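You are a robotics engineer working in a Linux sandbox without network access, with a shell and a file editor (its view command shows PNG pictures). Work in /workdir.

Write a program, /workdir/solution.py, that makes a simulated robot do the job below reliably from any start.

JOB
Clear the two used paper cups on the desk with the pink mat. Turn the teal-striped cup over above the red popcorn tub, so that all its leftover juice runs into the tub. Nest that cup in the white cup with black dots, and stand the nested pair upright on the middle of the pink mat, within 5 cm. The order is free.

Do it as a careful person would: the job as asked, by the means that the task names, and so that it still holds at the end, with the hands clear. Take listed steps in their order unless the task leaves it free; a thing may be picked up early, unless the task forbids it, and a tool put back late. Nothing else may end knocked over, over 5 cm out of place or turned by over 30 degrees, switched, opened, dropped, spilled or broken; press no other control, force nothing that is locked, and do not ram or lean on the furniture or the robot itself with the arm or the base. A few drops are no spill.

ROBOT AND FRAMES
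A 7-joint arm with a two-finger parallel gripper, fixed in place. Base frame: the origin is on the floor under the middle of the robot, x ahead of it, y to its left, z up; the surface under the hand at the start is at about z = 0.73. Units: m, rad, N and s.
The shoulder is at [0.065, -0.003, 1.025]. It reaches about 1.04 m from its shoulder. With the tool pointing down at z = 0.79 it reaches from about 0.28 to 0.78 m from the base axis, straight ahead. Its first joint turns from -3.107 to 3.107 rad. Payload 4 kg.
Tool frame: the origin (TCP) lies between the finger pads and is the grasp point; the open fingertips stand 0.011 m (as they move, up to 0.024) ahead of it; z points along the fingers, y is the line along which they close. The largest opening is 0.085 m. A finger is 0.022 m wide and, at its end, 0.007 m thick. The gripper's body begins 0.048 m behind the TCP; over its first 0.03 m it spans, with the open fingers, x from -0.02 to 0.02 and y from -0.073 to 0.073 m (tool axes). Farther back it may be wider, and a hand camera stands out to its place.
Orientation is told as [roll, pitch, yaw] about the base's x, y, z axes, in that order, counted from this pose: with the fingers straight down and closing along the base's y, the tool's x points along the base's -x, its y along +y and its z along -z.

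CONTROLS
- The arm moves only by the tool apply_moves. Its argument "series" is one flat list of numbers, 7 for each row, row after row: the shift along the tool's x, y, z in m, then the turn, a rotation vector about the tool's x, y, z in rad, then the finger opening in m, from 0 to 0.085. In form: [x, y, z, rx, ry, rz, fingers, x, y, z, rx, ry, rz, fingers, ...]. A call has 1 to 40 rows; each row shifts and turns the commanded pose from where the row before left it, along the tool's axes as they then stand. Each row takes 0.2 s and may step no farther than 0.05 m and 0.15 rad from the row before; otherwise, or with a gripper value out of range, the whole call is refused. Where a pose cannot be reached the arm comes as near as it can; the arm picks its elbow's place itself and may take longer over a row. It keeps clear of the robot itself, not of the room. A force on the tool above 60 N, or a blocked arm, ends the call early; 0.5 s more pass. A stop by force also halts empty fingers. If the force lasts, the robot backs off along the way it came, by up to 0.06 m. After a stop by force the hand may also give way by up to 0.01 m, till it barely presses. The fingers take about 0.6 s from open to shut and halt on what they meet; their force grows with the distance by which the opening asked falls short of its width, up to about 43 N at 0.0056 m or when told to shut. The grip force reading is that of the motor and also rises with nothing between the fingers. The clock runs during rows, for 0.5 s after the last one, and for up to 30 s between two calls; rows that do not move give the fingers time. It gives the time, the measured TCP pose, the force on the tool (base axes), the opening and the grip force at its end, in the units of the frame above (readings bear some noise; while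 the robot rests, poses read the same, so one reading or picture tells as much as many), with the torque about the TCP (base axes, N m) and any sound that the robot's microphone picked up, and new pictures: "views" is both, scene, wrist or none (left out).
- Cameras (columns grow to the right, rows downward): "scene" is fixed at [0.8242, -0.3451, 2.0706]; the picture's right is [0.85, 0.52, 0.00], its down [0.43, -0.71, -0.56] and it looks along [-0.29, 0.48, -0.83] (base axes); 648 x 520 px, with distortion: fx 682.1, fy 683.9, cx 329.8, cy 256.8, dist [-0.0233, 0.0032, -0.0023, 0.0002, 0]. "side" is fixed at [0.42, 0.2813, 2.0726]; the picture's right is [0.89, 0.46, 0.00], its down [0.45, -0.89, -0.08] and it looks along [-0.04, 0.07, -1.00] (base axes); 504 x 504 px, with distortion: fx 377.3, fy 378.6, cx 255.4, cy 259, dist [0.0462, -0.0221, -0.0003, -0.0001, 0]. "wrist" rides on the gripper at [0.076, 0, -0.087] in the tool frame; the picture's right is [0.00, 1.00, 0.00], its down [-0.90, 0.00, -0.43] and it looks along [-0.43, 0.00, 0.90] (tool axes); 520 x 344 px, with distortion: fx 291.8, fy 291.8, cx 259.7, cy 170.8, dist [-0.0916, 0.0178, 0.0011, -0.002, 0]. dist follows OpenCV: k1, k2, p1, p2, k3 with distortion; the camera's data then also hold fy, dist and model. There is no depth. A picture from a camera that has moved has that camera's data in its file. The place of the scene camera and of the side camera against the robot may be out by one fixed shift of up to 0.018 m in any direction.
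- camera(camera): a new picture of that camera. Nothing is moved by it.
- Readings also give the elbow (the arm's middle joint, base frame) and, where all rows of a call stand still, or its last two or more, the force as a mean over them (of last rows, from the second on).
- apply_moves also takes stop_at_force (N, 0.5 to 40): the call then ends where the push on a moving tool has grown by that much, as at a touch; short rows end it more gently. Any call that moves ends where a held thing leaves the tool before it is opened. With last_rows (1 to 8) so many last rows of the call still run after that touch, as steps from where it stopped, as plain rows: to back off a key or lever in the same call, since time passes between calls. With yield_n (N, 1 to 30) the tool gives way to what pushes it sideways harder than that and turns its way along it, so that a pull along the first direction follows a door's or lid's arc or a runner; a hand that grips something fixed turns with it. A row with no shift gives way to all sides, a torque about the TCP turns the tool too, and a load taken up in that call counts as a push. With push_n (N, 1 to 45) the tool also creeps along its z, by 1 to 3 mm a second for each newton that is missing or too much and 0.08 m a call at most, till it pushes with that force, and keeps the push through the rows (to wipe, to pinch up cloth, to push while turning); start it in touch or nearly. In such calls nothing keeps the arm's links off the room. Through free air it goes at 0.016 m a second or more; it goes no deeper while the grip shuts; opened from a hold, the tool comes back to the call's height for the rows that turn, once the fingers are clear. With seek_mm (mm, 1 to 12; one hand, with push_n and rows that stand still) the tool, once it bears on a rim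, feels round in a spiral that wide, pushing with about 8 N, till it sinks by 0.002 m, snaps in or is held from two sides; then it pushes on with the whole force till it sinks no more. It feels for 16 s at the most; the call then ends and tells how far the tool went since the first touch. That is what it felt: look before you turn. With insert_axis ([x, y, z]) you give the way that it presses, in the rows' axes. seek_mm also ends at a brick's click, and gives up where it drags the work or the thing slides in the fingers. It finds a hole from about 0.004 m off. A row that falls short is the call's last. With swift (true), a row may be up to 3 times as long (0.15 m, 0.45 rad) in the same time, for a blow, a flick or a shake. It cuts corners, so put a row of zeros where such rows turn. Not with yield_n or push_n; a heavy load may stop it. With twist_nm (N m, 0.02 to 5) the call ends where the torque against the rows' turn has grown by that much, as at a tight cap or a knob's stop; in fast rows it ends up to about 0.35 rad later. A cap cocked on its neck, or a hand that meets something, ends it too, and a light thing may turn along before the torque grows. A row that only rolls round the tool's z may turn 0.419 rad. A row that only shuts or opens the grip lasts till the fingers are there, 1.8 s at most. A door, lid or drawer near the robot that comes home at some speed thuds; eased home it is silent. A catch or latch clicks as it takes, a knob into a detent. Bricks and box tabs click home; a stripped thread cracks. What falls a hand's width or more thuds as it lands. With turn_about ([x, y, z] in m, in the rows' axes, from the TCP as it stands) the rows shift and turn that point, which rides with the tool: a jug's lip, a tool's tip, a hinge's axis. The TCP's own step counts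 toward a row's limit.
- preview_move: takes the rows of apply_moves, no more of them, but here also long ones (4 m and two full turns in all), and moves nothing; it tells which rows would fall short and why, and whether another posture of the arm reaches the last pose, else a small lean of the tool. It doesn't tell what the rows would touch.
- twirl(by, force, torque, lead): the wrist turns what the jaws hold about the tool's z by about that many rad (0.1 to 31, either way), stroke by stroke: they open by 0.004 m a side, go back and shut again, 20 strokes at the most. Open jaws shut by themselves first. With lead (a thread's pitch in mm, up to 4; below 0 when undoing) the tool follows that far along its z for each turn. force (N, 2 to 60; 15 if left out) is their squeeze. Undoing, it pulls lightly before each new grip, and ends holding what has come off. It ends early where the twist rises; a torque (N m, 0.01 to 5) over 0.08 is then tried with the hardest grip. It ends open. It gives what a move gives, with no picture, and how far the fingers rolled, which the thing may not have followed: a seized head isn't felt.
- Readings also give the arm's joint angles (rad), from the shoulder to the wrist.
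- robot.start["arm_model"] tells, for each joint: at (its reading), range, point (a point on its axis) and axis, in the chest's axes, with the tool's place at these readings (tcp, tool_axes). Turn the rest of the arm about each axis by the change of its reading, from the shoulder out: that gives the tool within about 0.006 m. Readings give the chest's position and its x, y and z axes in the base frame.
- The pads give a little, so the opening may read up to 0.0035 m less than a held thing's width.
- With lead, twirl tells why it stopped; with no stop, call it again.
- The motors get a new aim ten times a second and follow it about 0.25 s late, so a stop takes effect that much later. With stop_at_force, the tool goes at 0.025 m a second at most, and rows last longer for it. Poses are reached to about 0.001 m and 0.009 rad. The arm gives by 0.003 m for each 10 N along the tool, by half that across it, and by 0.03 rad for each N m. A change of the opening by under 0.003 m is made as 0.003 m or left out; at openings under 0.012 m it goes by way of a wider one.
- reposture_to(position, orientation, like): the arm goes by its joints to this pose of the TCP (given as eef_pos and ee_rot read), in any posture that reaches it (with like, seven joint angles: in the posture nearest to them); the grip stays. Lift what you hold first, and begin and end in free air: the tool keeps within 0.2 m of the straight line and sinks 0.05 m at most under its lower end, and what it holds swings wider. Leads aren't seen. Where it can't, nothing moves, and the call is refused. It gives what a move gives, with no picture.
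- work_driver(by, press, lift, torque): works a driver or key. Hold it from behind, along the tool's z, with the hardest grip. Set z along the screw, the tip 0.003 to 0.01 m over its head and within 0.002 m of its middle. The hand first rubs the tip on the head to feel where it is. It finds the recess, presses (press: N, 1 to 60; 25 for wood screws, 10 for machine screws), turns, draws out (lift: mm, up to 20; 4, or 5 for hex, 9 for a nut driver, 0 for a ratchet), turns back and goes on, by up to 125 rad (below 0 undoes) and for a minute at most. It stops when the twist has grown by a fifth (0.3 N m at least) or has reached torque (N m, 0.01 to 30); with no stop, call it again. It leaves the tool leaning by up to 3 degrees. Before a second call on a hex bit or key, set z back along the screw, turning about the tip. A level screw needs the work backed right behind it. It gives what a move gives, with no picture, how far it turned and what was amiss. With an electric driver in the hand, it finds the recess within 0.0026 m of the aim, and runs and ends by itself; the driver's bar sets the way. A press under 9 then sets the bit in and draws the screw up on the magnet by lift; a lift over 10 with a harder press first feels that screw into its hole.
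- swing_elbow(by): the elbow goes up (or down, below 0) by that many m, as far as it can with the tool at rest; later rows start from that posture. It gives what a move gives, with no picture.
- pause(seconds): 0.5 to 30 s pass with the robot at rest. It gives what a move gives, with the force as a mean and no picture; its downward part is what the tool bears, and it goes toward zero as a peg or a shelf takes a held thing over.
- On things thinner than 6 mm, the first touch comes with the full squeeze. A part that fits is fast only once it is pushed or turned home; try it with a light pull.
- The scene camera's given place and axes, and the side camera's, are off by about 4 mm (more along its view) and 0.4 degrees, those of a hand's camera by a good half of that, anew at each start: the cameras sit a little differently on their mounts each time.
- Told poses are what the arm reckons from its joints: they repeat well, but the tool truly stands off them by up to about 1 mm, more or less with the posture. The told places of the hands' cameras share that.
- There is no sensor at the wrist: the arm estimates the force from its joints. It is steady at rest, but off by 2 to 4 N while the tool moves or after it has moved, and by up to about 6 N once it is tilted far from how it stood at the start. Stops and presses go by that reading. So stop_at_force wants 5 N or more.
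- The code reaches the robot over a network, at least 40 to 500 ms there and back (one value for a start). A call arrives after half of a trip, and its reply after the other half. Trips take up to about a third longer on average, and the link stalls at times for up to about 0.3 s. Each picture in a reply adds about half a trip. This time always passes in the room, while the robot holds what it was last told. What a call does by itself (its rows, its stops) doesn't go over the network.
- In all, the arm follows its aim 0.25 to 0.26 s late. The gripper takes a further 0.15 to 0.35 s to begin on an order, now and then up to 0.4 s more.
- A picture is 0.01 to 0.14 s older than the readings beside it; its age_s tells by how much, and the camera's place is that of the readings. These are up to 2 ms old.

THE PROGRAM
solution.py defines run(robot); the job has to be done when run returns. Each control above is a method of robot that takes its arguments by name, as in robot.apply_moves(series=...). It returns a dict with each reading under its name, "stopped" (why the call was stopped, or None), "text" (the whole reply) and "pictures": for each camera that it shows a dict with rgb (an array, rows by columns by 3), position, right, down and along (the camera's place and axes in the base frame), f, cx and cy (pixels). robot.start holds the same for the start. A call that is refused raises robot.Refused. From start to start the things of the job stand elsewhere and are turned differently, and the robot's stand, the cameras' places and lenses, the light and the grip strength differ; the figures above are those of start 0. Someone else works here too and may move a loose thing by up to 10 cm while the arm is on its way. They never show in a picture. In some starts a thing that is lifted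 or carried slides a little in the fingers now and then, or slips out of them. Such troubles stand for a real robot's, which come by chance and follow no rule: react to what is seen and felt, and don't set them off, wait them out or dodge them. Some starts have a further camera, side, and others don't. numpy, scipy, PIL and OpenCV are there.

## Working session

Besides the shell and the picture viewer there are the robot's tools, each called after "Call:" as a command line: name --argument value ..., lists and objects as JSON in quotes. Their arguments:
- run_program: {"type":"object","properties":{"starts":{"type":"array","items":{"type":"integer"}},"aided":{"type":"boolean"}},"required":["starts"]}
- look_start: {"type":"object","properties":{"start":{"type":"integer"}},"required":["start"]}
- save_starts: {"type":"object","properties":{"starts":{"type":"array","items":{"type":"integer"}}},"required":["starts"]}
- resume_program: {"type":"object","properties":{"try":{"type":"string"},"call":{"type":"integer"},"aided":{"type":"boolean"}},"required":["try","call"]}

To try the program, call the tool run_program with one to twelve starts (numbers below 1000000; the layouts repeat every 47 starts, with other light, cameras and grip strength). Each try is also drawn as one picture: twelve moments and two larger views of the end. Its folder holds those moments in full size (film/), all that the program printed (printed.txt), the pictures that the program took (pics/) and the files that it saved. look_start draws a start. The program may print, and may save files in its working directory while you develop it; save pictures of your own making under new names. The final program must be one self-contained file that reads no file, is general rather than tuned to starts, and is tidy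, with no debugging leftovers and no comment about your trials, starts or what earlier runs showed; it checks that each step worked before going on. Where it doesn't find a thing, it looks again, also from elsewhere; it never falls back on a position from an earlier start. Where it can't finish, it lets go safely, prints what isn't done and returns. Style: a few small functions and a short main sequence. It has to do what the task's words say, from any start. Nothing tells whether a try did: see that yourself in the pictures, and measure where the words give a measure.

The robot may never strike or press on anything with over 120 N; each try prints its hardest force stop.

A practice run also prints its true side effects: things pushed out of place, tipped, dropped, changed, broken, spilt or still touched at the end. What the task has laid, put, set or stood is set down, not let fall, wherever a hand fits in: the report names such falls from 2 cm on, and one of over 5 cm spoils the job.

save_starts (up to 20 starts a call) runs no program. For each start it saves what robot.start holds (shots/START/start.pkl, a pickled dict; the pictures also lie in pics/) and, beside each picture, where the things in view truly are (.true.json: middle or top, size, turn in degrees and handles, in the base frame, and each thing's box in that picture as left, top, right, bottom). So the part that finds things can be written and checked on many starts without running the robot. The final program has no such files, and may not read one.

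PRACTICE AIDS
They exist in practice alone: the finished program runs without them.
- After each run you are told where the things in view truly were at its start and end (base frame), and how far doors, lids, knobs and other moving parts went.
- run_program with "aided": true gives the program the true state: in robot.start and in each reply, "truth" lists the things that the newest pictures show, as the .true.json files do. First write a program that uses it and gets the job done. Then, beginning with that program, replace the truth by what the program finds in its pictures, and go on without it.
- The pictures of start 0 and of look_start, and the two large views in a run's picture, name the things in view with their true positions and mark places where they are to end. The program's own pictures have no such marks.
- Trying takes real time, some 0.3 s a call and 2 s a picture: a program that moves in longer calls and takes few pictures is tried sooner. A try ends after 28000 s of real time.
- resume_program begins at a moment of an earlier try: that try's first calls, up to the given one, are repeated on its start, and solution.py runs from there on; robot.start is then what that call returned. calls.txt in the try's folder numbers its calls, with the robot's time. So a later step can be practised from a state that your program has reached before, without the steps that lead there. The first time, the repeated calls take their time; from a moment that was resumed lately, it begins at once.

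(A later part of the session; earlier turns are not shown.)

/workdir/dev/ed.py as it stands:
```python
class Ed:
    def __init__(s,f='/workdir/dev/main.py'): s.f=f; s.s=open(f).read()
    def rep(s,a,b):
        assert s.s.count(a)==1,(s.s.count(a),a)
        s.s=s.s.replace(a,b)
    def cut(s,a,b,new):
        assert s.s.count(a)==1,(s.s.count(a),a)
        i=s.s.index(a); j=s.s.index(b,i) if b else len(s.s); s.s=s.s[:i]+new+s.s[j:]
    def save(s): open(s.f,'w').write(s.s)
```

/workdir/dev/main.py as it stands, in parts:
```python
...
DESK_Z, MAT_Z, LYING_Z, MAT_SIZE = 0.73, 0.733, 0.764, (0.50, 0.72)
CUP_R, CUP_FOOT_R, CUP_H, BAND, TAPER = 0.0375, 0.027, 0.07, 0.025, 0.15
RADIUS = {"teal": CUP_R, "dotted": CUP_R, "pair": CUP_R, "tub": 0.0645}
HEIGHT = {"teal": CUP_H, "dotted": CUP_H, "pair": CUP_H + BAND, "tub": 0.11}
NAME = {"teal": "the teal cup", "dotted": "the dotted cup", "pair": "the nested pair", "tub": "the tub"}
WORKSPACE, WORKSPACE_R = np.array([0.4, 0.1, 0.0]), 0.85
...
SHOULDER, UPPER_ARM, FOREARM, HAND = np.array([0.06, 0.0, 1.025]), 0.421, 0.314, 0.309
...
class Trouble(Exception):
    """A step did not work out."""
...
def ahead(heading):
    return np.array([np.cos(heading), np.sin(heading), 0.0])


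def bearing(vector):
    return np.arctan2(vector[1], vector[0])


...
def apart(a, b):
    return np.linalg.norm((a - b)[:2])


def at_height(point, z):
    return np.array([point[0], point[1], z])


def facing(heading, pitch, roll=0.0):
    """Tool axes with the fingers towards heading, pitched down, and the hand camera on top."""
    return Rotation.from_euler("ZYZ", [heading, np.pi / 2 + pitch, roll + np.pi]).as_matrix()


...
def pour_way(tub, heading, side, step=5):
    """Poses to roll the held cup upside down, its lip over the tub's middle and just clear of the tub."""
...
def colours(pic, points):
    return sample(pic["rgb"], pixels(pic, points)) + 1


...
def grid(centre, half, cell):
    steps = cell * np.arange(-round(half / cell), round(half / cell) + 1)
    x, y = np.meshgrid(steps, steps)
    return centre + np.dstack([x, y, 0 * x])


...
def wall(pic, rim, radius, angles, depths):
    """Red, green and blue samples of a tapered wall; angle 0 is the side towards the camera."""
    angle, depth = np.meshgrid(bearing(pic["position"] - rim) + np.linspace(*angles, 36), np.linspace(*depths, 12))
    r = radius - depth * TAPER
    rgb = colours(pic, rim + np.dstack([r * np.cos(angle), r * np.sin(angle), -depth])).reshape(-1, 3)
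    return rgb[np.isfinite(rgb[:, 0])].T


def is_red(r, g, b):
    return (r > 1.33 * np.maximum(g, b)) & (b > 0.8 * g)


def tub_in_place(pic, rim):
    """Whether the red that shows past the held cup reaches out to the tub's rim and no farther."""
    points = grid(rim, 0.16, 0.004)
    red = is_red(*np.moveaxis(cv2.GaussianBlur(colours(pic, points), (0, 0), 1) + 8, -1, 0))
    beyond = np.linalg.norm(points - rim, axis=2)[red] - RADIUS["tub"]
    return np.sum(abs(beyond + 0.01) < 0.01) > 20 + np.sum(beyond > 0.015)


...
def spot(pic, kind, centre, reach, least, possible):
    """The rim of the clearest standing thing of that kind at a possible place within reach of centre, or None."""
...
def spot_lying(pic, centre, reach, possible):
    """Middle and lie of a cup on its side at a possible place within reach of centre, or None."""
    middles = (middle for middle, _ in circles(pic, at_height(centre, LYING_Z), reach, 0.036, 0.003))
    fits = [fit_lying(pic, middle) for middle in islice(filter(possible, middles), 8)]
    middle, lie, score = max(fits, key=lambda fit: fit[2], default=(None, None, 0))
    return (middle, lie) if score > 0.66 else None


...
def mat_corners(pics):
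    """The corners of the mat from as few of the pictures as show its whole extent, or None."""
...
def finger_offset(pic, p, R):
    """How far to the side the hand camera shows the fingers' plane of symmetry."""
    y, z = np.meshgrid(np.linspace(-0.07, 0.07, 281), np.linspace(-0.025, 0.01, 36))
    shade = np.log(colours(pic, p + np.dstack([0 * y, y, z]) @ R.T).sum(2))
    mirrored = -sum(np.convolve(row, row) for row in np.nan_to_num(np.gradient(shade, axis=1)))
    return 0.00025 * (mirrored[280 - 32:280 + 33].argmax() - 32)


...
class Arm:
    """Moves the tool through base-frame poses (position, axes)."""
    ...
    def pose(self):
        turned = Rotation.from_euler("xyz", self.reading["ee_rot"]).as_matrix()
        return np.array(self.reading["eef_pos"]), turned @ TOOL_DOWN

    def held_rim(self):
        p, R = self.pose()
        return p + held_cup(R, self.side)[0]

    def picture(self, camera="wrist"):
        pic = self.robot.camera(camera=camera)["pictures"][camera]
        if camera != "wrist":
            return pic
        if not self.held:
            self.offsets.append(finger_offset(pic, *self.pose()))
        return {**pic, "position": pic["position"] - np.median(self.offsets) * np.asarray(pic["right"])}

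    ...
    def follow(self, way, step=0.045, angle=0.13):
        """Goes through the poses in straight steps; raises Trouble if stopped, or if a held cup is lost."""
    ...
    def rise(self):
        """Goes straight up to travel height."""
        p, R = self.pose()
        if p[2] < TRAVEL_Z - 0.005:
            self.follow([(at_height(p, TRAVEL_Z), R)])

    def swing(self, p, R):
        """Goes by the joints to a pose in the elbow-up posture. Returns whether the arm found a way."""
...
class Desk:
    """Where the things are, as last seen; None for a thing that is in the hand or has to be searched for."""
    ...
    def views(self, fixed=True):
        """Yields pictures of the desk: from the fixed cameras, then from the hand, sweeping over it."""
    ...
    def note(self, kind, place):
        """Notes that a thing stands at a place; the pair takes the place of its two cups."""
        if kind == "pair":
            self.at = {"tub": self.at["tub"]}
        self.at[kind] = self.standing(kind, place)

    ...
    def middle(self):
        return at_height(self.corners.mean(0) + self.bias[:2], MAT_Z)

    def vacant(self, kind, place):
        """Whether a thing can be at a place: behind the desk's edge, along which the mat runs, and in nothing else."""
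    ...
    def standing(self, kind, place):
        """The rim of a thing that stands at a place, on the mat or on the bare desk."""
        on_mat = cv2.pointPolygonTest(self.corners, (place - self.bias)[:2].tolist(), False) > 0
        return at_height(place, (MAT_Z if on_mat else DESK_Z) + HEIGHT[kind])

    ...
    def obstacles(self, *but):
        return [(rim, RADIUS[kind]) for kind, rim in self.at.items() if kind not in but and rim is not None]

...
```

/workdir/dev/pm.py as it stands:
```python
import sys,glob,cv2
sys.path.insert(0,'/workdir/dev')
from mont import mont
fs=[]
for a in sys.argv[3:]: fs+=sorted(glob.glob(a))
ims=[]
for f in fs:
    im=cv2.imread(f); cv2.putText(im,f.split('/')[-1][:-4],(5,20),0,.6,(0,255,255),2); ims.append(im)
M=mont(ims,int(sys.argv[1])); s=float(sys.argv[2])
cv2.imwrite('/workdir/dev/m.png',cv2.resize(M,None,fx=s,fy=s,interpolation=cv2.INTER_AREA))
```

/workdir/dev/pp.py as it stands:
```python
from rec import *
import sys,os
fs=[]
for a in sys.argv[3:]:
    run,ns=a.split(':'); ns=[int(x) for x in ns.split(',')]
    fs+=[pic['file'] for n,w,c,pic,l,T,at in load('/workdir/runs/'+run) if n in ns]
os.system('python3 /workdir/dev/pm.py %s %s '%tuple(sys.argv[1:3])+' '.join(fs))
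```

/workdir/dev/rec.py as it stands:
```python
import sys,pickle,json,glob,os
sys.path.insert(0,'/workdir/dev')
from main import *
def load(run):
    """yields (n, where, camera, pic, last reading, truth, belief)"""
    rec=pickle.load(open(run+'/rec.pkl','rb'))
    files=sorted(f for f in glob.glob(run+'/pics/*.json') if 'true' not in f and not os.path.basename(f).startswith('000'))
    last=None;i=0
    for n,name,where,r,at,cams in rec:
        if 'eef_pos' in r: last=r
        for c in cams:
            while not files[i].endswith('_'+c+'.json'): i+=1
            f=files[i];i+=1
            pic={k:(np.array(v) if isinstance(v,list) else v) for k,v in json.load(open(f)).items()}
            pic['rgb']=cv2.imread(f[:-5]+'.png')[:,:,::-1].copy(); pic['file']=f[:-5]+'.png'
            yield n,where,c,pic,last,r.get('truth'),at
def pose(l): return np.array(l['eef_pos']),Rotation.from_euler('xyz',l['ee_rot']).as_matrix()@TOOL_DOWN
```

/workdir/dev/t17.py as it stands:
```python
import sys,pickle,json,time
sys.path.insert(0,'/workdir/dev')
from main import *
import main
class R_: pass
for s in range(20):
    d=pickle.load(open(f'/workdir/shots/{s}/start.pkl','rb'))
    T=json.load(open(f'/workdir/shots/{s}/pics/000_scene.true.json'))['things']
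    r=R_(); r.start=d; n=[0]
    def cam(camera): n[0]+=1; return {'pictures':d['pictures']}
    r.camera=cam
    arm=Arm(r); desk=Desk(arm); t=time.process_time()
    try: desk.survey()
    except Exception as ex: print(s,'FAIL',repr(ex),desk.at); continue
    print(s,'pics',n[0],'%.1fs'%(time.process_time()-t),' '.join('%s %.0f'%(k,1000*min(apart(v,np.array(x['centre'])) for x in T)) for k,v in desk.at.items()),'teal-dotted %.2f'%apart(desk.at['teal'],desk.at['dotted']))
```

View /workdir/dev/m.png

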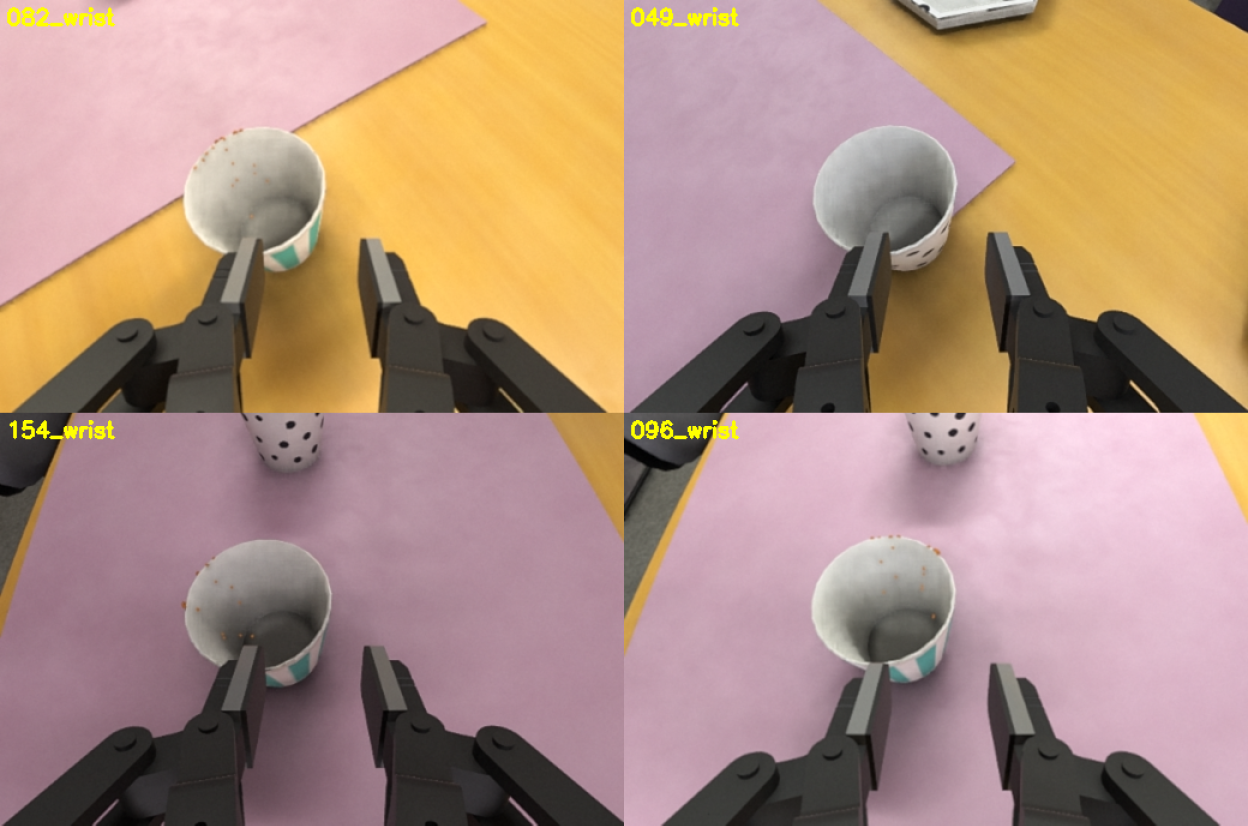

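```bash
cd /workdir/dev; cp main.py main_v7.py; python3 - <<'E'
from ed import Ed
e=Ed()
e.cut('def is_red(r, g, b):','def looks_like','''def tub_in_place(pic, rim):
    """Whether the red that shows past the held cup reaches out to the tub's rim and no farther."""
    points = grid(rim, 0.16, 0.004)
    r, g, b = np.moveaxis(colours({**pic, "rgb": cv2.GaussianBlur(pic["rgb"], (0, 0), 3)}, points) + 8, -1, 0)
    red = (r > 1.33 * g) & (r > 1.15 * b) & (b > 0.8 * g)
    beyond = np.linalg.norm(points - rim, axis=2)[red] - RADIUS["tub"]
    return np.sum(abs(beyond + 0.01) < 0.01) > 30 + np.sum(beyond > 0.015)


''')
e.rep('''        red = is_red(*wall(pic, rim, RADIUS[kind] - 0.005, (-np.pi, np.pi), (0, 0.008)))
        return red.size > 100 and red.mean() > 0.25
''','''        r, g, b = wall(pic, rim, RADIUS[kind] - 0.005, (-np.pi, np.pi), (0, 0.008))
        return r.size > 100 and np.mean((r > 1.33 * np.maximum(g, b)) & (b > 0.8 * g)) > 0.25
''')
e.rep('''        self.poured, self.spilt, self.fallen = False, False, None
''','''        self.poured, self.spilt, self.fallen, self.doubted, self.ruled_out = False, False, None, [], []
''')
e.cut('    def views(self, fixed=True):','    def note(self','''    def views(self):
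        """Yields pictures of the desk: from the fixed cameras, then from the hand, sweeping outwards from where it is."""
        for camera in ("scene", "side"):
            if camera in self.arm.robot.start["pictures"]:
                pic = self.arm.picture(camera)
                yield {**pic, "position": pic["position"] + self.bias}
        here = bearing(self.arm.pose()[0])
        for azimuth in sorted(np.linspace(-0.9, 1.5, 7), key=lambda azimuth: abs(azimuth - here)):
            for reach, pitch in ((0.42, 1.1), (0.59, 0.72)):
                self.arm.rise()
                if self.arm.swing(at_height(reach * ahead(azimuth), 1.12), facing(azimuth, pitch)):
                    yield self.arm.picture()

    def search(self, kind):
        """Finds a thing anywhere on the desk; an emptied teal cup may also be in the dotted one, on the mat."""
        def possible(sought, place):
            return self.vacant(sought, place) and all(apart(place, rim) > 0.04 for k, rim in self.ruled_out if k == sought)
        self.at[kind] = None
        for pic in self.views():
            for sought in ("pair", kind) if kind == "teal" and self.poured else (kind,):
                centre, reach = (self.middle(), 0.25) if sought == "pair" else (WORKSPACE, WORKSPACE_R)
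                rim = spot(pic, sought, at_height(centre, DESK_Z + HEIGHT[sought]), reach, 0.53, partial(possible, sought))
                if rim is not None:
                    return self.note(sought, rim)
            lying = kind in ("teal", "dotted") and spot_lying(pic, WORKSPACE, WORKSPACE_R, partial(possible, "lying"))
            if lying:
                self.fallen = kind, lying[0]
                raise Trouble(f"{NAME[kind]} has fallen over")
        self.ruled_out = []
        raise Trouble(f"{NAME[kind]} is nowhere to be seen")

''')
e.save()
E
grep -n "ruled_out\|fixed\|misses" main.py
```

```text
480:            misses = [np.linalg.norm(q - p) + 0.1 * np.linalg.norm(Q - R) for q, Q in steps[:40]]
482:                steps = in_steps([(p, R)] + steps[int(np.argmin(misses)):], step, angle)
483:            elif stop or misses[-1] > 0.015:
540:        self.poured, self.spilt, self.fallen, self.doubted, self.ruled_out = False, False, None, [], []
543:        """Yields pictures of the desk: from the fixed cameras, then from the hand, sweeping outwards from where it is."""
558:            return self.vacant(sought, place) and all(apart(place, rim) > 0.04 for k, rim in self.ruled_out if k == sought)
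570:        self.ruled_out = []
654:    for misses in range(6):
671:        desk.search(kind, fixed=misses % 2 == 0)
```

```bash
cd /workdir/dev; python3 - <<'E'
from ed import Ed
e=Ed()
e.rep('''        self.poured, self.spilt, self.fallen, self.doubted, self.ruled_out = False, False, None, [], []
''','''        self.poured, self.spilt, self.fallen = False, False, None
        self.ruled_out, self.tub_doubted_at = [], []
''')
e.rep('''"""Yields pictures of the desk: from the fixed cameras, then from the hand, sweeping outwards from where it is."""''','''"""Yields pictures of the desk: from the fixed cameras, then from the hand, the nearest views first."""''')
e.cut('        def possible(sought, place):','    def note(self','''        self.at[kind] = None
        for pic in self.views():
            for sought in ("pair", kind) if kind == "teal" and self.poured else (kind,):
                centre, reach = (self.middle(), 0.25) if sought == "pair" else (WORKSPACE, WORKSPACE_R)
                centre = at_height(centre, DESK_Z + HEIGHT[sought])
                rim = spot(pic, sought, centre, reach, 0.53, partial(self.possible, sought))
                if rim is not None:
                    return self.note(sought, rim)
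            lying = HEIGHT[kind] == CUP_H and spot_lying(pic, WORKSPACE, WORKSPACE_R, partial(self.possible, "lying"))
            if lying:
                self.fallen = kind, lying[0]
                raise Trouble(f"{NAME[kind]} has fallen over")
        self.ruled_out = []
        raise Trouble(f"{NAME[kind]} is nowhere to be seen")

''')
e.cut('    def vacant(self, kind, place):','    def standing(self','''    def possible(self, kind, place):
        """Whether a thing can be at a place: in reach, behind the desk's edge (along which the mat runs), in
        nothing else, and not where the hand camera has already looked for it in vain."""
        across = min(np.diff(self.corners[:3], axis=0), key=np.linalg.norm)
        across = ahead(bearing(across * np.sign(across @ self.middle()[:2])))
        taken = self.obstacles(kind, "dotted") if kind == "pair" else self.obstacles(kind)
        taken += [(rim, 0.04) for missed, rim in self.ruled_out if missed == kind]
        if self.arm.held:
            taken.append((self.arm.held_rim(), CUP_R / 2))
        return (apart(place, SHOULDER) < 1.05 and (place - self.middle()) @ across > -MAT_SIZE[0] / 2 - 0.07
                and all(apart(place, rim) > radius for rim, radius in taken))

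''')
e.s=e.s.replace('partial(self.vacant, kind)','partial(self.possible, kind)')
e.rep('for misses in range(6):','for _ in range(6):')
e.rep('''        desk.search(kind, fixed=misses % 2 == 0)
''','''        desk.ruled_out.append((kind, expected))
        desk.search(kind)
''')
e.rep('''partial(desk.vacant, kind))
    if not lying:
''','''partial(desk.possible, "lying"))
    if not lying:
        desk.ruled_out.append(("lying", place))
''')
e.rep('''    """Turns the held cup over above the tub, once the tub is seen under its lip, and upright again."""
    way = pour_way(desk.at["tub"], heading, arm.side)
''','''    """Turns the held cup over above the tub and upright again. The tub has to show under the cup's lip,
    unless an earlier doubt was cleared by finding it at the same place again."""
    tub = desk.at["tub"]
    way = pour_way(tub, heading, arm.side)
''')
e.rep('''    if not tub_in_place(arm.picture(), desk.at["tub"]):
        arm.follow(way[7::-1], step=0.025, angle=0.1)
        raise Trouble("the tub has moved")
''','''    if not any(apart(tub, place) < 0.015 for place in desk.tub_doubted_at) and not tub_in_place(arm.picture(), tub):
        desk.tub_doubted_at.append(tub)
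        arm.follow(way[7::-1], step=0.025, angle=0.1)
        raise Trouble("the tub does not show under the cup")
''')
e.save()
E
grep -n vacant main.py; awk 'length>120{print FILENAME": "FNR": "length}' main.py; python3 t17.py
cat > t47.py <<'E'
from rec import *
# share of strongly red samples on the walls of true cups, and on the rainbow plate
def red_share(pic,rim):
    inside = wall(pic, rim, CUP_R, (np.pi - 0.8, np.pi + 0.8), (0.005, 0.018)); paper=np.median(inside,axis=1)
    r,g,b=wall(pic, rim, CUP_R, (-0.8, 0.8), (0.005, 0.06))
    return [round(float(np.mean(r/g>k*paper[0]/paper[1])),2) for k in (1.4,1.6)]
for n,w,c,pic,l,T,at in load('/workdir/runs/032_start50'):
    if n==68:
        for p in ([0.88,0.512,0.825],[0.881,0.498,0.8],[0.447,0.117,.803],[0.479,0.276,0.8]): print(p,red_share(pic,np.array(p)))
E
python3 t47.py
```

```text
0 pics 4 3.7s teal 16 dotted 20 tub 14 teal-dotted 0.26
1 pics 4 3.2s teal 5 dotted 14 tub 12 teal-dotted 0.46
2 pics 4 4.1s teal 17 dotted 18 tub 29 teal-dotted 0.29
3 pics 4 3.6s teal 11 dotted 7 tub 12 teal-dotted 0.25
4 pics 4 3.4s teal 21 dotted 20 tub 12 teal-dotted 0.28
5 pics 4 3.4s teal 6 dotted 9 tub 13 teal-dotted 0.16
6 pics 4 3.8s teal 16 dotted 17 tub 24 teal-dotted 0.24
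7 pics 4 4.0s teal 14 dotted 9 tub 17 teal-dotted 0.27
8 pics 4 3.4s teal 15 dotted 21 tub 17 teal-dotted 0.35
9 pics 4 3.6s teal 17 dotted 18 tub 24 teal-dotted 0.26
10 pics 4 3.6s teal 4 dotted 6 tub 5 teal-dotted 0.27
11 pics 4 3.9s teal 11 dotted 8 tub 12 teal-dotted 0.16
12 pics 4 4.1s teal 4 dotted 3 tub 5 teal-dotted 0.32
13 pics 4 3.1s teal 20 dotted 20 tub 24 teal-dotted 0.20
14 pics 4 3.7s teal 8 dotted 6 tub 15 teal-dotted 0.52
15 pics 4 3.9s teal 10 dotted 6 tub 10 teal-dotted 0.51
16 pics 4 3.8s teal 13 dotted 8 tub 11 teal-dotted 0.20
17 pics 4 3.7s teal 18 dotted 20 tub 23 teal-dotted 0.32
18 pics 4 3.4s teal 11 dotted 14 tub 19 teal-dotted 0.30
19 pics 4 3.8s teal 22 dotted 27 tub 34 teal-dotted 0.27
[0.88, 0.512, 0.825] [0.0, 0.0]
[0.881, 0.498, 0.8] [0.0, 0.0]
[0.447, 0.117, 0.803] [0.0, 0.0]
[0.479, 0.276, 0.8] [0.0, 0.0]
```

Call:
save_starts --starts '[47,48,49,50,51,52,53,54,55,56,57,58,59,60,61,62,63,64,65,66]'

```text
shots/47: start.pkl, pics/000_scene.true.json, pics/000_wrist.true.json, pics/000_side.true.json
shots/48: start.pkl, pics/000_scene.true.json, pics/000_wrist.true.json, pics/000_side.true.json
shots/49: start.pkl, pics/000_scene.true.json, pics/000_wrist.true.json, pics/000_side.true.json
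shots/50: start.pkl, pics/000_scene.true.json, pics/000_wrist.true.json, pics/000_side.true.json
shots/51: start.pkl, pics/000_scene.true.json, pics/000_wrist.true.json, pics/000_side.true.json
shots/52: start.pkl, pics/000_scene.true.json, pics/000_wrist.true.json, pics/000_side.true.json
shots/53: start.pkl, pics/000_scene.true.json, pics/000_wrist.true.json, pics/000_side.true.json
shots/54: start.pkl, pics/000_scene.true.json, pics/000_wrist.true.json, pics/000_side.true.json
shots/55: start.pkl, pics/000_scene.true.json, pics/000_wrist.true.json, pics/000_side.true.json
shots/56: start.pkl, pics/000_scene.true.json, pics/000_wrist.true.json, pics/000_side.true.json
shots/57: start.pkl, pics/000_scene.true.json, pics/000_wrist.true.json, pics/000_side.true.json
shots/58: start.pkl, pics/000_scene.true.json, pics/000_wrist.true.json, pics/000_side.true.json
shots/59: start.pkl, pics/000_scene.true.json, pics/000_wrist.true.json, pics/000_side.true.json
shots/60: start.pkl, pics/000_scene.true.json, pics/000_wrist.true.json, pics/000_side.true.json
shots/61: start.pkl, pics/000_scene.true.json, pics/000_wrist.true.json, pics/000_side.true.json
shots/62: start.pkl, pics/000_scene.true.json, pics/000_wrist.true.json, pics/000_side.true.json
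shots/63: start.pkl, pics/000_scene.true.json, pics/000_wrist.true.json, pics/000_side.true.json
shots/64: start.pkl, pics/000_scene.true.json, pics/000_wrist.true.json, pics/000_side.true.json
shots/65: start.pkl, pics/000_scene.true.json, pics/000_wrist.true.json, pics/000_side.true.json
shots/66: start.pkl, pics/000_scene.true.json, pics/000_wrist.true.json, pics/000_side.true.json
```

Call:
save_starts --starts '[94,95,96,97,98,99,100,101,102,103,104,105,106,107,108,109,110,111,112,113]'

```text
shots/94: start.pkl, pics/000_scene.true.json, pics/000_wrist.true.json, pics/000_side.true.json
shots/95: start.pkl, pics/000_scene.true.json, pics/000_wrist.true.json, pics/000_side.true.json
shots/96: start.pkl, pics/000_scene.true.json, pics/000_wrist.true.json, pics/000_side.true.json
shots/97: start.pkl, pics/000_scene.true.json, pics/000_wrist.true.json, pics/000_side.true.json
shots/98: start.pkl, pics/000_scene.true.json, pics/000_wrist.true.json, pics/000_side.true.json
shots/99: start.pkl, pics/000_scene.true.json, pics/000_wrist.true.json, pics/000_side.true.json
shots/100: start.pkl, pics/000_scene.true.json, pics/000_wrist.true.json, pics/000_side.true.json
shots/101: start.pkl, pics/000_scene.true.json, pics/000_wrist.true.json, pics/000_side.true.json
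shots/102: start.pkl, pics/000_scene.true.json, pics/000_wrist.true.json, pics/000_side.true.json
shots/103: start.pkl, pics/000_scene.true.json, pics/000_wrist.true.json, pics/000_side.true.json
shots/104: start.pkl, pics/000_scene.true.json, pics/000_wrist.true.json, pics/000_side.true.json
shots/105: start.pkl, pics/000_scene.true.json, pics/000_wrist.true.json, pics/000_side.true.json
shots/106: start.pkl, pics/000_scene.true.json, pics/000_wrist.true.json, pics/000_side.true.json
shots/107: start.pkl, pics/000_scene.true.json, pics/000_wrist.true.json, pics/000_side.true.json
shots/108: start.pkl, pics/000_scene.true.json, pics/000_wrist.true.json, pics/000_side.true.json
shots/109: start.pkl, pics/000_scene.true.json, pics/000_wrist.true.json, pics/000_side.true.json
shots/110: start.pkl, pics/000_scene.true.json, pics/000_wrist.true.json, pics/000_side.true.json
shots/111: start.pkl, pics/000_scene.true.json, pics/000_wrist.true.json, pics/000_side.true.json
shots/112: start.pkl, pics/000_scene.true.json, pics/000_wrist.true.json, pics/000_side.true.json
shots/113: start.pkl, pics/000_scene.true.json, pics/000_wrist.true.json, pics/000_side.true.json
```

Call:
save_starts --starts '[141,142,143,144,145,146,147,148,149,150,151,152,153,154,155,156,157,158,159,160]'

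```text
shots/141: start.pkl, pics/000_scene.true.json, pics/000_wrist.true.json, pics/000_side.true.json
shots/142: start.pkl, pics/000_scene.true.json, pics/000_wrist.true.json, pics/000_side.true.json
shots/143: start.pkl, pics/000_scene.true.json, pics/000_wrist.true.json, pics/000_side.true.json
shots/144: start.pkl, pics/000_scene.true.json, pics/000_wrist.true.json, pics/000_side.true.json
shots/145: start.pkl, pics/000_scene.true.json, pics/000_wrist.true.json, pics/000_side.true.json
shots/146: start.pkl, pics/000_scene.true.json, pics/000_wrist.true.json, pics/000_side.true.json
shots/147: start.pkl, pics/000_scene.true.json, pics/000_wrist.true.json, pics/000_side.true.json
shots/148: start.pkl, pics/000_scene.true.json, pics/000_wrist.true.json, pics/000_side.true.json
shots/149: start.pkl, pics/000_scene.true.json, pics/000_wrist.true.json, pics/000_side.true.json
shots/150: start.pkl, pics/000_scene.true.json, pics/000_wrist.true.json, pics/000_side.true.json
shots/151: start.pkl, pics/000_scene.true.json, pics/000_wrist.true.json, pics/000_side.true.json
shots/152: start.pkl, pics/000_scene.true.json, pics/000_wrist.true.json, pics/000_side.true.json
shots/153: start.pkl, pics/000_scene.true.json, pics/000_wrist.true.json, pics/000_side.true.json
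shots/154: start.pkl, pics/000_scene.true.json, pics/000_wrist.true.json, pics/000_side.true.json
shots/155: start.pkl, pics/000_scene.true.json, pics/000_wrist.true.json, pics/000_side.true.json
shots/156: start.pkl, pics/000_scene.true.json, pics/000_wrist.true.json, pics/000_side.true.json
shots/157: start.pkl, pics/000_scene.true.json, pics/000_wrist.true.json, pics/000_side.true.json
shots/158: start.pkl, pics/000_scene.true.json, pics/000_wrist.true.json, pics/000_side.true.json
shots/159: start.pkl, pics/000_scene.true.json, pics/000_wrist.true.json, pics/000_side.true.json
shots/160: start.pkl, pics/000_scene.true.json, pics/000_wrist.true.json, pics/000_side.true.json
```

Call:
save_starts --starts '[188,189,190,191,192,193,194,195,196,197,198,199,200,201,202,203,204,205,206,207]'

```text
shots/188: start.pkl, pics/000_scene.true.json, pics/000_wrist.true.json, pics/000_side.true.json
shots/189: start.pkl, pics/000_scene.true.json, pics/000_wrist.true.json, pics/000_side.true.json
shots/190: start.pkl, pics/000_scene.true.json, pics/000_wrist.true.json, pics/000_side.true.json
shots/191: start.pkl, pics/000_scene.true.json, pics/000_wrist.true.json, pics/000_side.true.json
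shots/192: start.pkl, pics/000_scene.true.json, pics/000_wrist.true.json, pics/000_side.true.json
shots/193: start.pkl, pics/000_scene.true.json, pics/000_wrist.true.json, pics/000_side.true.json
shots/194: start.pkl, pics/000_scene.true.json, pics/000_wrist.true.json, pics/000_side.true.json
shots/195: start.pkl, pics/000_scene.true.json, pics/000_wrist.true.json, pics/000_side.true.json
shots/196: start.pkl, pics/000_scene.true.json, pics/000_wrist.true.json, pics/000_side.true.json
shots/197: start.pkl, pics/000_scene.true.json, pics/000_wrist.true.json, pics/000_side.true.json
shots/198: start.pkl, pics/000_scene.true.json, pics/000_wrist.true.json, pics/000_side.true.json
shots/199: start.pkl, pics/000_scene.true.json, pics/000_wrist.true.json, pics/000_side.true.json
shots/200: start.pkl, pics/000_scene.true.json, pics/000_wrist.true.json, pics/000_side.true.json
shots/201: start.pkl, pics/000_scene.true.json, pics/000_wrist.true.json, pics/000_side.true.json
shots/202: start.pkl, pics/000_scene.true.json, pics/000_wrist.true.json, pics/000_side.true.json
shots/203: start.pkl, pics/000_scene.true.json, pics/000_wrist.true.json, pics/000_side.true.json
shots/204: start.pkl, pics/000_scene.true.json, pics/000_wrist.true.json, pics/000_side.true.json
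shots/205: start.pkl, pics/000_scene.true.json, pics/000_wrist.true.json, pics/000_side.true.json
shots/206: start.pkl, pics/000_scene.true.json, pics/000_wrist.true.json, pics/000_side.true.json
shots/207: start.pkl, pics/000_scene.true.json, pics/000_wrist.true.json, pics/000_side.true.json
```

```bash
cd /workdir/dev; cat > t48.py <<'E'
import sys,pickle,json,time,glob,os
sys.path.insert(0,'/workdir/dev')
from main import *
cv2.setNumThreads(1)
from multiprocessing import Pool
def one(s):
    d=pickle.load(open(f'/workdir/shots/{s}/start.pkl','rb'))
    T=max((json.load(open(f))['things'] for f in glob.glob(f'/workdir/shots/{s}/pics/000_s*.true.json')),key=len)
    cups=[np.array(t['centre']) for t in T if t['name']=='treat cup']
    tr={'teal':cups[0],'dotted':cups[-1],'tub':[np.array(t['centre']) for t in T if t['name']=='popcorn tub'][0]}
    mat=[np.array(t['centre']) for t in T if 'mat' in t['name']][0]
    class R: start=d
    out=[]; bad=False
    for cam in ('scene','side'):
        if cam not in d['pictures']: out.append('no side'); continue
        pic=d['pictures'][cam]; desk=Desk(Arm(R)); c=mat_corners([pic])
        out.append(cam+' mat '+('MISS' if c is None else '%.0f'%(1000*apart(np.r_[c.mean(0),0],mat))))
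        desk.corners=c if c is not None else mat_corners([d['pictures'][k] for k in ('scene','side') if k in d['pictures']])
        if desk.corners is None: continue
        for kind in ('tub','teal','dotted'):
            rim=spot(pic,kind,at_height(WORKSPACE,DESK_Z+HEIGHT[kind]),WORKSPACE_R,0.53,partial(desk.possible,kind))
            e=None if rim is None else 1000*apart(rim,tr[kind])
            out.append(kind+(' miss' if e is None else ' %.0f'%e if e<45 else ' WRONG%s'%np.round(rim[:2],2)))
            if rim is not None: desk.note(kind,rim)
    return f'{s} (L{s%47}) '+' '.join(out)
S=sorted(int(os.path.basename(p)) for p in glob.glob('/workdir/shots/*'))
with Pool(2) as p:
    for l in p.imap(one,S): print(l,flush=True)
E
OMP_NUM_THREADS=1 timeout 570 python3 t48.py > t48.txt; cat t48.txt
```

```text
0 (L0) scene mat 23 tub 14 teal 16 dotted 20 side mat 8 tub 6 teal miss dotted 8
1 (L1) scene mat 16 tub 12 teal 5 dotted 14 side mat 5 tub 11 teal 10 dotted 10
2 (L2) scene mat 12 tub 29 teal 17 dotted 18 side mat 3 tub 7 teal miss dotted miss
3 (L3) scene mat 16 tub 12 teal 11 dotted 7 side mat 13 tub 12 teal miss dotted miss
4 (L4) scene mat 32 tub 12 teal 21 dotted 20 side mat 7 tub 14 teal miss dotted miss
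5 (L5) scene mat 7 tub 13 teal 6 dotted 9 side mat 3 tub 3 teal miss dotted 5
6 (L6) scene mat 11 tub 24 teal 16 dotted 17 side mat 10 tub 10 teal miss dotted WRONG[0.42 0.12]
7 (L7) scene mat 18 tub 17 teal 14 dotted 9 side mat 5 tub 6 teal miss dotted miss
8 (L8) scene mat 28 tub 17 teal 15 dotted 21 side mat 7 tub 13 teal 13 dotted 12
9 (L9) scene mat 11 tub 24 teal 17 dotted 18 side mat 11 tub 9 teal miss dotted 9
10 (L10) scene mat 5 tub 5 teal 4 dotted 6 side mat 1 tub 6 teal miss dotted 5
11 (L11) scene mat 11 tub 12 teal 11 dotted 8 side mat 6 tub 5 teal 3 dotted 3
12 (L12) scene mat 4 tub 5 teal 4 dotted 3 side mat 13 tub 10 teal miss dotted 13
13 (L13) scene mat 13 tub 24 teal 20 dotted 20 side mat 9 tub 18 teal miss dotted WRONG[0.54 0.41]
14 (L14) scene mat 5 tub 15 teal 8 dotted 6 side mat 4 tub 6 teal miss dotted WRONG[0.41 0.16]
15 (L15) scene mat 12 tub 10 teal 10 dotted 6 side mat 9 tub 6 teal miss dotted 10
16 (L16) scene mat 1 tub 11 teal 13 dotted 8 side mat 9 tub 14 teal 10 dotted 12
17 (L17) scene mat 12 tub 23 teal 18 dotted 20 side mat 8 tub 15 teal miss dotted 14
18 (L18) scene mat 3 tub 19 teal 11 dotted 14 side mat 9 tub 19 teal 13 dotted 15
19 (L19) scene mat 12 tub 34 teal 22 dotted 27 side mat 14 tub 8 teal miss dotted miss
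47 (L0) scene mat 19 tub 13 teal 13 dotted 17 side mat 2 tub 6 teal miss dotted miss
48 (L1) scene mat 7 tub 7 teal 6 dotted 6 side mat 12 tub 14 teal 11 dotted 14
49 (L2) scene mat 8 tub 19 teal 15 dotted 15 side mat 5 tub 7 teal miss dotted 10
50 (L3) scene mat 14 tub miss teal 19 dotted 21 side mat 11 tub 17 teal miss dotted 14
51 (L4) scene mat 7 tub 15 teal 11 dotted 14 side mat 2 tub 11 teal miss dotted miss
52 (L5) scene mat 8 tub 13 teal 8 dotted 7 side mat 6 tub 12 teal miss dotted 9
53 (L6) scene mat 16 tub 16 teal 13 dotted 10 side mat 8 tub 13 teal miss dotted WRONG[0.42 0.11]
54 (L7) scene mat 3 tub 14 teal 9 dotted 10 side mat 11 tub 4 teal miss dotted 9
55 (L8) scene mat 9 tub 29 teal 27 dotted 21 side mat 7 tub 1 teal miss dotted miss
56 (L9) scene mat 13 tub 20 teal 14 dotted 12 side mat 9 tub 13 teal miss dotted 15
57 (L10) scene mat 15 tub 24 teal 23 dotted 18 side mat 5 tub 6 teal miss dotted miss
58 (L11) scene mat 11 tub 23 teal 16 dotted 19 side mat 3 tub 9 teal miss dotted 7
59 (L12) scene mat 4 tub 7 teal 2 dotted miss side mat 4 tub 11 teal miss dotted 10
60 (L13) scene mat 13 tub 28 teal 23 dotted 26 side mat 3 tub 8 teal miss dotted miss
61 (L14) scene mat 5 tub 15 teal 9 dotted 9 side mat 11 tub 9 teal 8 dotted miss
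62 (L15) scene mat 14 tub 28 teal 24 dotted 13 side mat 7 tub 16 teal 13 dotted 11
63 (L16) scene mat 1 tub 4 teal 6 dotted 4 side mat 7 tub 5 teal 3 dotted 3
64 (L17) scene mat 22 tub 12 teal 12 dotted 17 side mat 4 tub 13 teal 10 dotted 12
65 (L18) scene mat 11 tub 27 teal 21 dotted 20 side mat 10 tub 14 teal 14 dotted 12
66 (L19) scene mat 17 tub 11 teal 13 dotted 7 side mat 11 tub 16 teal miss dotted miss
94 (L0) scene mat 5 tub 9 teal 3 dotted 1 side mat 8 tub 3 teal miss dotted WRONG[0.56 0.3 ]
95 (L1) scene mat 21 tub 15 teal 20 dotted 10 side mat 4 tub 5 teal miss dotted WRONG[0.57 0.03]
96 (L2) scene mat 29 tub 12 teal 12 dotted 16 side mat 14 tub 5 teal miss dotted miss
97 (L3) scene mat 16 tub 40 teal 28 dotted 33 side mat 4 tub miss teal miss dotted 2
98 (L4) scene mat 32 tub 17 teal 22 dotted 23 side mat 7 tub 11 teal miss dotted WRONG[0.33 0.14]
99 (L5) scene mat 4 tub 13 teal 8 dotted 5 side mat 13 tub 19 teal miss dotted miss
100 (L6) scene mat 4 tub 7 teal 5 dotted 4 side mat 6 tub 13 teal miss dotted WRONG[0.42 0.12]
101 (L7) scene mat 10 tub 22 teal 18 dotted 22 side mat 3 tub 3 teal 6 dotted 6
102 (L8) scene mat 15 tub 9 teal 11 dotted 9 side mat 6 tub 3 teal miss dotted 9
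103 (L9) scene mat 1 tub 16 teal 9 dotted 11 side mat 10 tub 10 teal miss dotted WRONG[0.49 0.27]
104 (L10) scene mat 21 tub 44 teal 31 dotted 32 side mat 4 tub 7 teal miss dotted 6
105 (L11) scene mat 3 tub 1 teal 2 dotted 3 side mat 13 tub 19 teal 15 dotted 19
106 (L12) scene mat 2 tub 3 teal 4 dotted 3 side mat 7 tub 3 teal miss dotted WRONG[0.41 0.18]
107 (L13) scene mat 15 tub 10 teal 11 dotted 8 side mat 7 tub 11 teal miss dotted WRONG[0.54 0.42]
108 (L14) scene mat 3 tub 3 teal 4 dotted 3 side mat 6 tub 6 teal miss dotted miss
109 (L15) scene mat 8 tub 19 teal 15 dotted 12 side mat 3 tub 12 teal 9 dotted 9
110 (L16) scene mat 12 tub 28 teal 24 dotted 18 side mat 5 tub 9 teal 11 dotted 8
111 (L17) scene mat 11 tub 30 teal 22 dotted 24 side mat 1 tub 7 teal miss dotted WRONG[0.46 0.25]
112 (L18) scene mat 26 tub 37 teal 29 dotted 21 side mat 6 tub 9 teal 6 dotted miss
113 (L19) scene mat 3 tub 19 teal 11 dotted 12 side mat 5 tub 6 teal miss dotted WRONG[ 0.46 -0.14]
141 (L0) scene mat 9 tub 23 teal 15 dotted 12 side mat 5 tub 9 teal miss dotted miss
142 (L1) scene mat 12 tub 10 teal 10 dotted 10 side mat 11 tub 15 teal 12 dotted 15
143 (L2) scene mat 17 tub 31 teal 25 dotted 23 side mat 5 tub 10 teal miss dotted WRONG[0.48 0.07]
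144 (L3) scene mat 21 tub 38 teal 25 dotted 26 side mat 10 tub 10 teal 6 dotted 7
145 (L4) scene mat 19 tub 23 teal 20 dotted 15 side mat 5 tub 7 teal miss dotted 9
146 (L5) scene mat 13 tub 16 teal 9 dotted 10 side mat 3 tub 4 teal miss dotted miss
147 (L6) scene mat 17 tub 43 teal 35 dotted 34 side mat 7 tub 13 teal 9 dotted 10
148 (L7) scene mat 21 tub 40 teal 33 dotted 42 side mat 6 tub 2 teal miss dotted 9
149 (L8) scene mat 9 tub 6 teal 11 dotted 6 side mat 3 tub 8 teal 7 dotted 6
150 (L9) scene mat 11 tub 23 teal 16 dotted 15 side mat 4 tub 13 teal 10 dotted 12
151 (L10) scene mat 16 tub WRONG[0.75 0.16] teal 34 dotted 31 side mat MISS tub 4 teal miss dotted WRONG[0.44 0.26]
152 (L11) scene mat 6 tub 8 teal 8 dotted 8 side mat 4 tub 7 teal 4 dotted 6
153 (L12) scene mat 24 tub 38 teal 31 dotted 25 side mat 14 tub 21 teal 20 dotted miss
154 (L13) scene mat 21 tub 37 teal 27 dotted 30 side mat 7 tub 1 teal miss dotted miss
155 (L14) scene mat 19 tub 36 teal 30 dotted 20 side mat 16 tub 9 teal miss dotted miss
156 (L15) scene mat 13 tub 40 teal 30 dotted 25 side mat 1 tub 12 teal 8 dotted 5
157 (L16) scene mat 9 tub 8 teal 7 dotted 8 side mat 10 tub 5 teal miss dotted WRONG[0.55 0.08]
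158 (L17) scene mat 3 tub 7 teal 6 dotted 4 side mat 8 tub 6 teal miss dotted miss
159 (L18) scene mat 17 tub 8 teal 9 dotted 13 side mat 4 tub 1 teal miss dotted miss
160 (L19) scene mat 8 tub 14 teal 9 dotted 7 side mat 13 tub 23 teal 16 dotted 18
188 (L0) scene mat 6 tub 17 teal 15 dotted 13 side mat 5 tub 3 teal miss dotted miss
189 (L1) scene mat 17 tub 12 teal 11 dotted 12 side mat 2 tub 8 teal 4 dotted 4
190 (L2) scene mat 5 tub 3 teal 2 dotted 4 side mat 3 tub 11 teal 10 dotted 8
191 (L3) scene mat 9 tub 8 teal 5 dotted 3 side mat 3 tub 2 teal miss dotted 2
192 (L4) scene mat 18 tub 37 teal 27 dotted 28 side mat 1 tub 9 teal miss dotted 6
193 (L5) scene mat 28 tub 17 teal 20 dotted 22 side mat 5 tub 3 teal 2 dotted 3
194 (L6) scene mat 27 tub 16 teal 17 dotted 15 side mat 8 tub 13 teal miss dotted miss
195 (L7) scene mat 25 tub 14 teal 15 dotted 13 side mat 7 tub miss teal miss dotted 17
196 (L8) scene mat 13 tub 6 teal 8 dotted 7 side mat 6 tub 7 teal miss dotted WRONG[ 0.53 -0.04]
197 (L9) scene mat 13 tub 22 teal 20 dotted 22 side mat 3 tub 8 teal miss dotted 11
198 (L10) scene mat 9 tub 7 teal 10 dotted 8 side mat 7 tub 5 teal miss dotted miss
199 (L11) scene mat 18 tub 25 teal 20 dotted 24 side mat 15 tub 10 teal miss dotted 11
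200 (L12) scene mat 38 tub 24 teal 24 dotted 27 side mat 6 tub 14 teal 9 dotted 11
201 (L13) scene mat 10 tub 10 teal 7 dotted 6 side mat 7 tub 6 teal miss dotted 10
202 (L14) scene mat 15 tub 14 teal 15 dotted 11 side mat 8 tub 11 teal 11 dotted 11
203 (L15) scene mat 18 tub 16 teal 13 dotted 19 side mat 4 tub 10 teal miss dotted WRONG[0.5  0.01]
204 (L16) scene mat 6 tub 11 teal 13 dotted 10 side mat 7 tub 8 teal 12 dotted 10
205 (L17) scene mat 17 tub 27 teal 21 dotted 27 side mat 2 tub 9 teal 7 dotted 10
206 (L18) scene mat 26 tub miss teal 41 dotted 42 side mat 2 tub 2 teal miss dotted WRONG[0.4  0.16]
207 (L19) scene mat 23 tub 13 teal 15 dotted 12 side mat 8 tub 14 teal miss dotted 14
```

```bash
cd /workdir/dev; cat > t49.py <<'E'
import sys,pickle,json,time,glob,os
sys.path.insert(0,'/workdir/dev')
from main import *
cv2.setNumThreads(1)
from multiprocessing import Pool
def one(s):
    d=pickle.load(open(f'/workdir/shots/{s}/start.pkl','rb'))
    T=json.load(open(f'/workdir/shots/{s}/pics/000_scene.true.json'))['things']
    cups=[np.array(t['centre']) for t in T if t['name']=='treat cup']
    tr={'teal':cups[0],'dotted':cups[-1],'tub':[np.array(t['centre']) for t in T if t['name']=='popcorn tub'][0]}
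    pic=d['pictures']['scene']; e={}
    for k in tr:
        r=spot(pic,k,at_height(tr[k],DESK_Z+HEIGHT[k]),0.13,0.6,lambda p:True)
        if r is not None: e[k]=r-tr[k]
    return s,{k:round(1000*apart(e[k],e['teal'])) for k in e if k!='teal' and 'teal' in e},len(e)
S=sorted(int(os.path.basename(p)) for p in glob.glob('/workdir/shots/*'))
with Pool(2) as p: out=p.map(one,S)
for k in ('tub','dotted'): print(k,sorted([(o[1][k],o[0]) for o in out if k in o[1]])[-8:])
print('misses',[(o[0],o[2]) for o in out if o[2]<3])
E
OMP_NUM_THREADS=1 python3 t49.py
cat > t50.py <<'E'
from rec import *
for run in sorted(glob.glob('/workdir/runs/02[34]_*')+glob.glob('/workdir/runs/032_*')):
    s=int(run.split('start')[1])
    if s in (50,63): continue
    T=json.load(open(f'/workdir/shots/{s}/pics/000_scene.true.json'))['things']
    mat=[np.array(t['centre']) for t in T if 'mat' in t['name']][0]
    P=[(c,pic,l,at) for n,w,c,pic,l,T,at in load(run) if w.startswith('centre_pair') and 'look' in w][-2:]
    if len(P)<2: continue
    (_,wr,l,at),(_,sc,_,_)=P
    wr={**wr,'position':wr['position']-finger_offset(wr,*pose(l))*wr['right']}
    near=spot(wr,'pair',at['pair'],.13,.48,lambda p:True); far=spot(sc,'pair',at['pair'],.13,.6,lambda p:True); c=mat_corners([sc])
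    print(run[-11:],'near',near is not None,'far',far is not None,'mat',c is not None, None if far is None or c is None else (round(1000*apart(np.r_[c.mean(0),0],mat)),round(1000*apart(np.r_[c.mean(0),0]+near-far,mat))))
E
python3 t50.py
```

```text
tub [(11, 156), (12, 19), (12, 192), (14, 2), (14, 97), (14, 104), (14, 151), (15, 148)]
dotted [(9, 148), (9, 156), (10, 1), (10, 151), (10, 153), (11, 95), (11, 155), (14, 62)]
misses [(18, 1), (50, 2), (59, 2), (144, 2), (150, 2), (206, 2)]
/023_start0 near True far False mat True None
/023_start1 near True far False mat True None
023_start10 near True far True mat True (5, 5)
023_start13 near True far False mat True None
/023_start3 near True far False mat True None
/023_start5 near True far True mat True (7, 4)
/023_start8 near True far False mat True None
/023_start9 near True far True mat True (11, 5)
024_start11 near True far False mat True None
024_start12 near True far False mat True None
024_start14 near True far True mat True (5, 6)
024_start15 near True far False mat True None
024_start16 near True far True mat True (1, 4)
024_start17 near True far False mat True None
024_start18 near True far False mat True None
024_start19 near True far True mat True (12, 4)
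/024_start2 near True far True mat True (12, 2)
/024_start4 near True far False mat True None
/024_start6 near True far True mat True (10, 2)
/024_start7 near True far True mat True (17, 2)
032_start47 near True far False mat True None
032_start48 near True far False mat True None
032_start52 near True far False mat True None
032_start55 near True far True mat True (9, 1)
032_start56 near True far True mat True (13, 2)
032_start57 near True far True mat True (15, 8)
032_start60 near True far True mat True (13, 5)
032_start61 near True far True mat True (5, 5)
032_start65 near True far True mat True (11, 6)
032_start66 near True far True mat False None
```

```bash
cd /workdir/dev; cat > t51.py <<'E'
import sys,pickle,json,time,glob,os
sys.path.insert(0,'/workdir/dev')
from main import *
cv2.setNumThreads(1)
from multiprocessing import Pool
def one(s):
    d=pickle.load(open(f'/workdir/shots/{s}/start.pkl','rb'))
    T=json.load(open(f'/workdir/shots/{s}/pics/000_scene.true.json'))['things']
    cups=[np.array(t['centre']) for t in T if t['name']=='treat cup']
    mat=[np.array(t['centre']) for t in T if 'mat' in t['name']][0]
    pic=d['pictures']['scene']; c=np.r_[mat_corners([pic]).mean(0),0]; out=[]
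    for k,t in (('teal',cups[0]),('dotted',cups[-1])):
        r=spot(pic,k,at_height(t,0.8),0.13,0.5,lambda p:True)
        out.append(-1 if r is None else round(1000*apart(c+t-r,mat)))
    return (*out,s)
S=sorted(int(os.path.basename(p)) for p in glob.glob('/workdir/shots/*'))
with Pool(2) as p: out=p.map(one,S)
print(sorted(out)[-10:]); print(sorted(out,key=lambda o:o[1])[-10:]); print(np.median(out,0))
E
OMP_NUM_THREADS=1 python3 t51.py; python3 pp.py 3 0.8 032_start47:64 032_start48:98 032_start52:65 032_start47:23 032_start48:53 032_start52:24; grep -n "centre_dotted/approach/look/picture scene" ../runs/032_start{47,48,52}/trace.txt
```

```text
[(14, 11, 49), (14, 15, 112), (15, 9, 110), (15, 23, 148), (16, 16, 206), (17, 13, 96), (17, 13, 156), (17, 17, 147), (18, 15, 151), (19, 12, 55)]
[(11, 14, 111), (11, 14, 205), (10, 15, 19), (13, 15, 95), (14, 15, 112), (18, 15, 151), (16, 16, 206), (17, 17, 147), (12, 18, 97), (15, 23, 148)]
[  8.    8.  103.5]
../runs/032_start47/trace.txt:9:9 centre_dotted/approach/look/picture scene
../runs/032_start47/trace.txt:25:25 centre_dotted/approach/look/picture scene
../runs/032_start48/trace.txt:9:9 centre_dotted/approach/look/picture scene
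../runs/032_start48/trace.txt:16:16 centre_dotted/approach/look/picture scene
../runs/032_start48/trace.txt:21:21 centre_dotted/approach/look/picture scene
../runs/032_start48/trace.txt:39:39 centre_dotted/approach/look/picture scene
../runs/032_start48/trace.txt:58:58 centre_dotted/approach/look/picture scene
../runs/032_start52/trace.txt:10:10 centre_dotted/approach/look/picture scene
../runs/032_start52/trace.txt:26:26 centre_dotted/approach/look/picture scene
```

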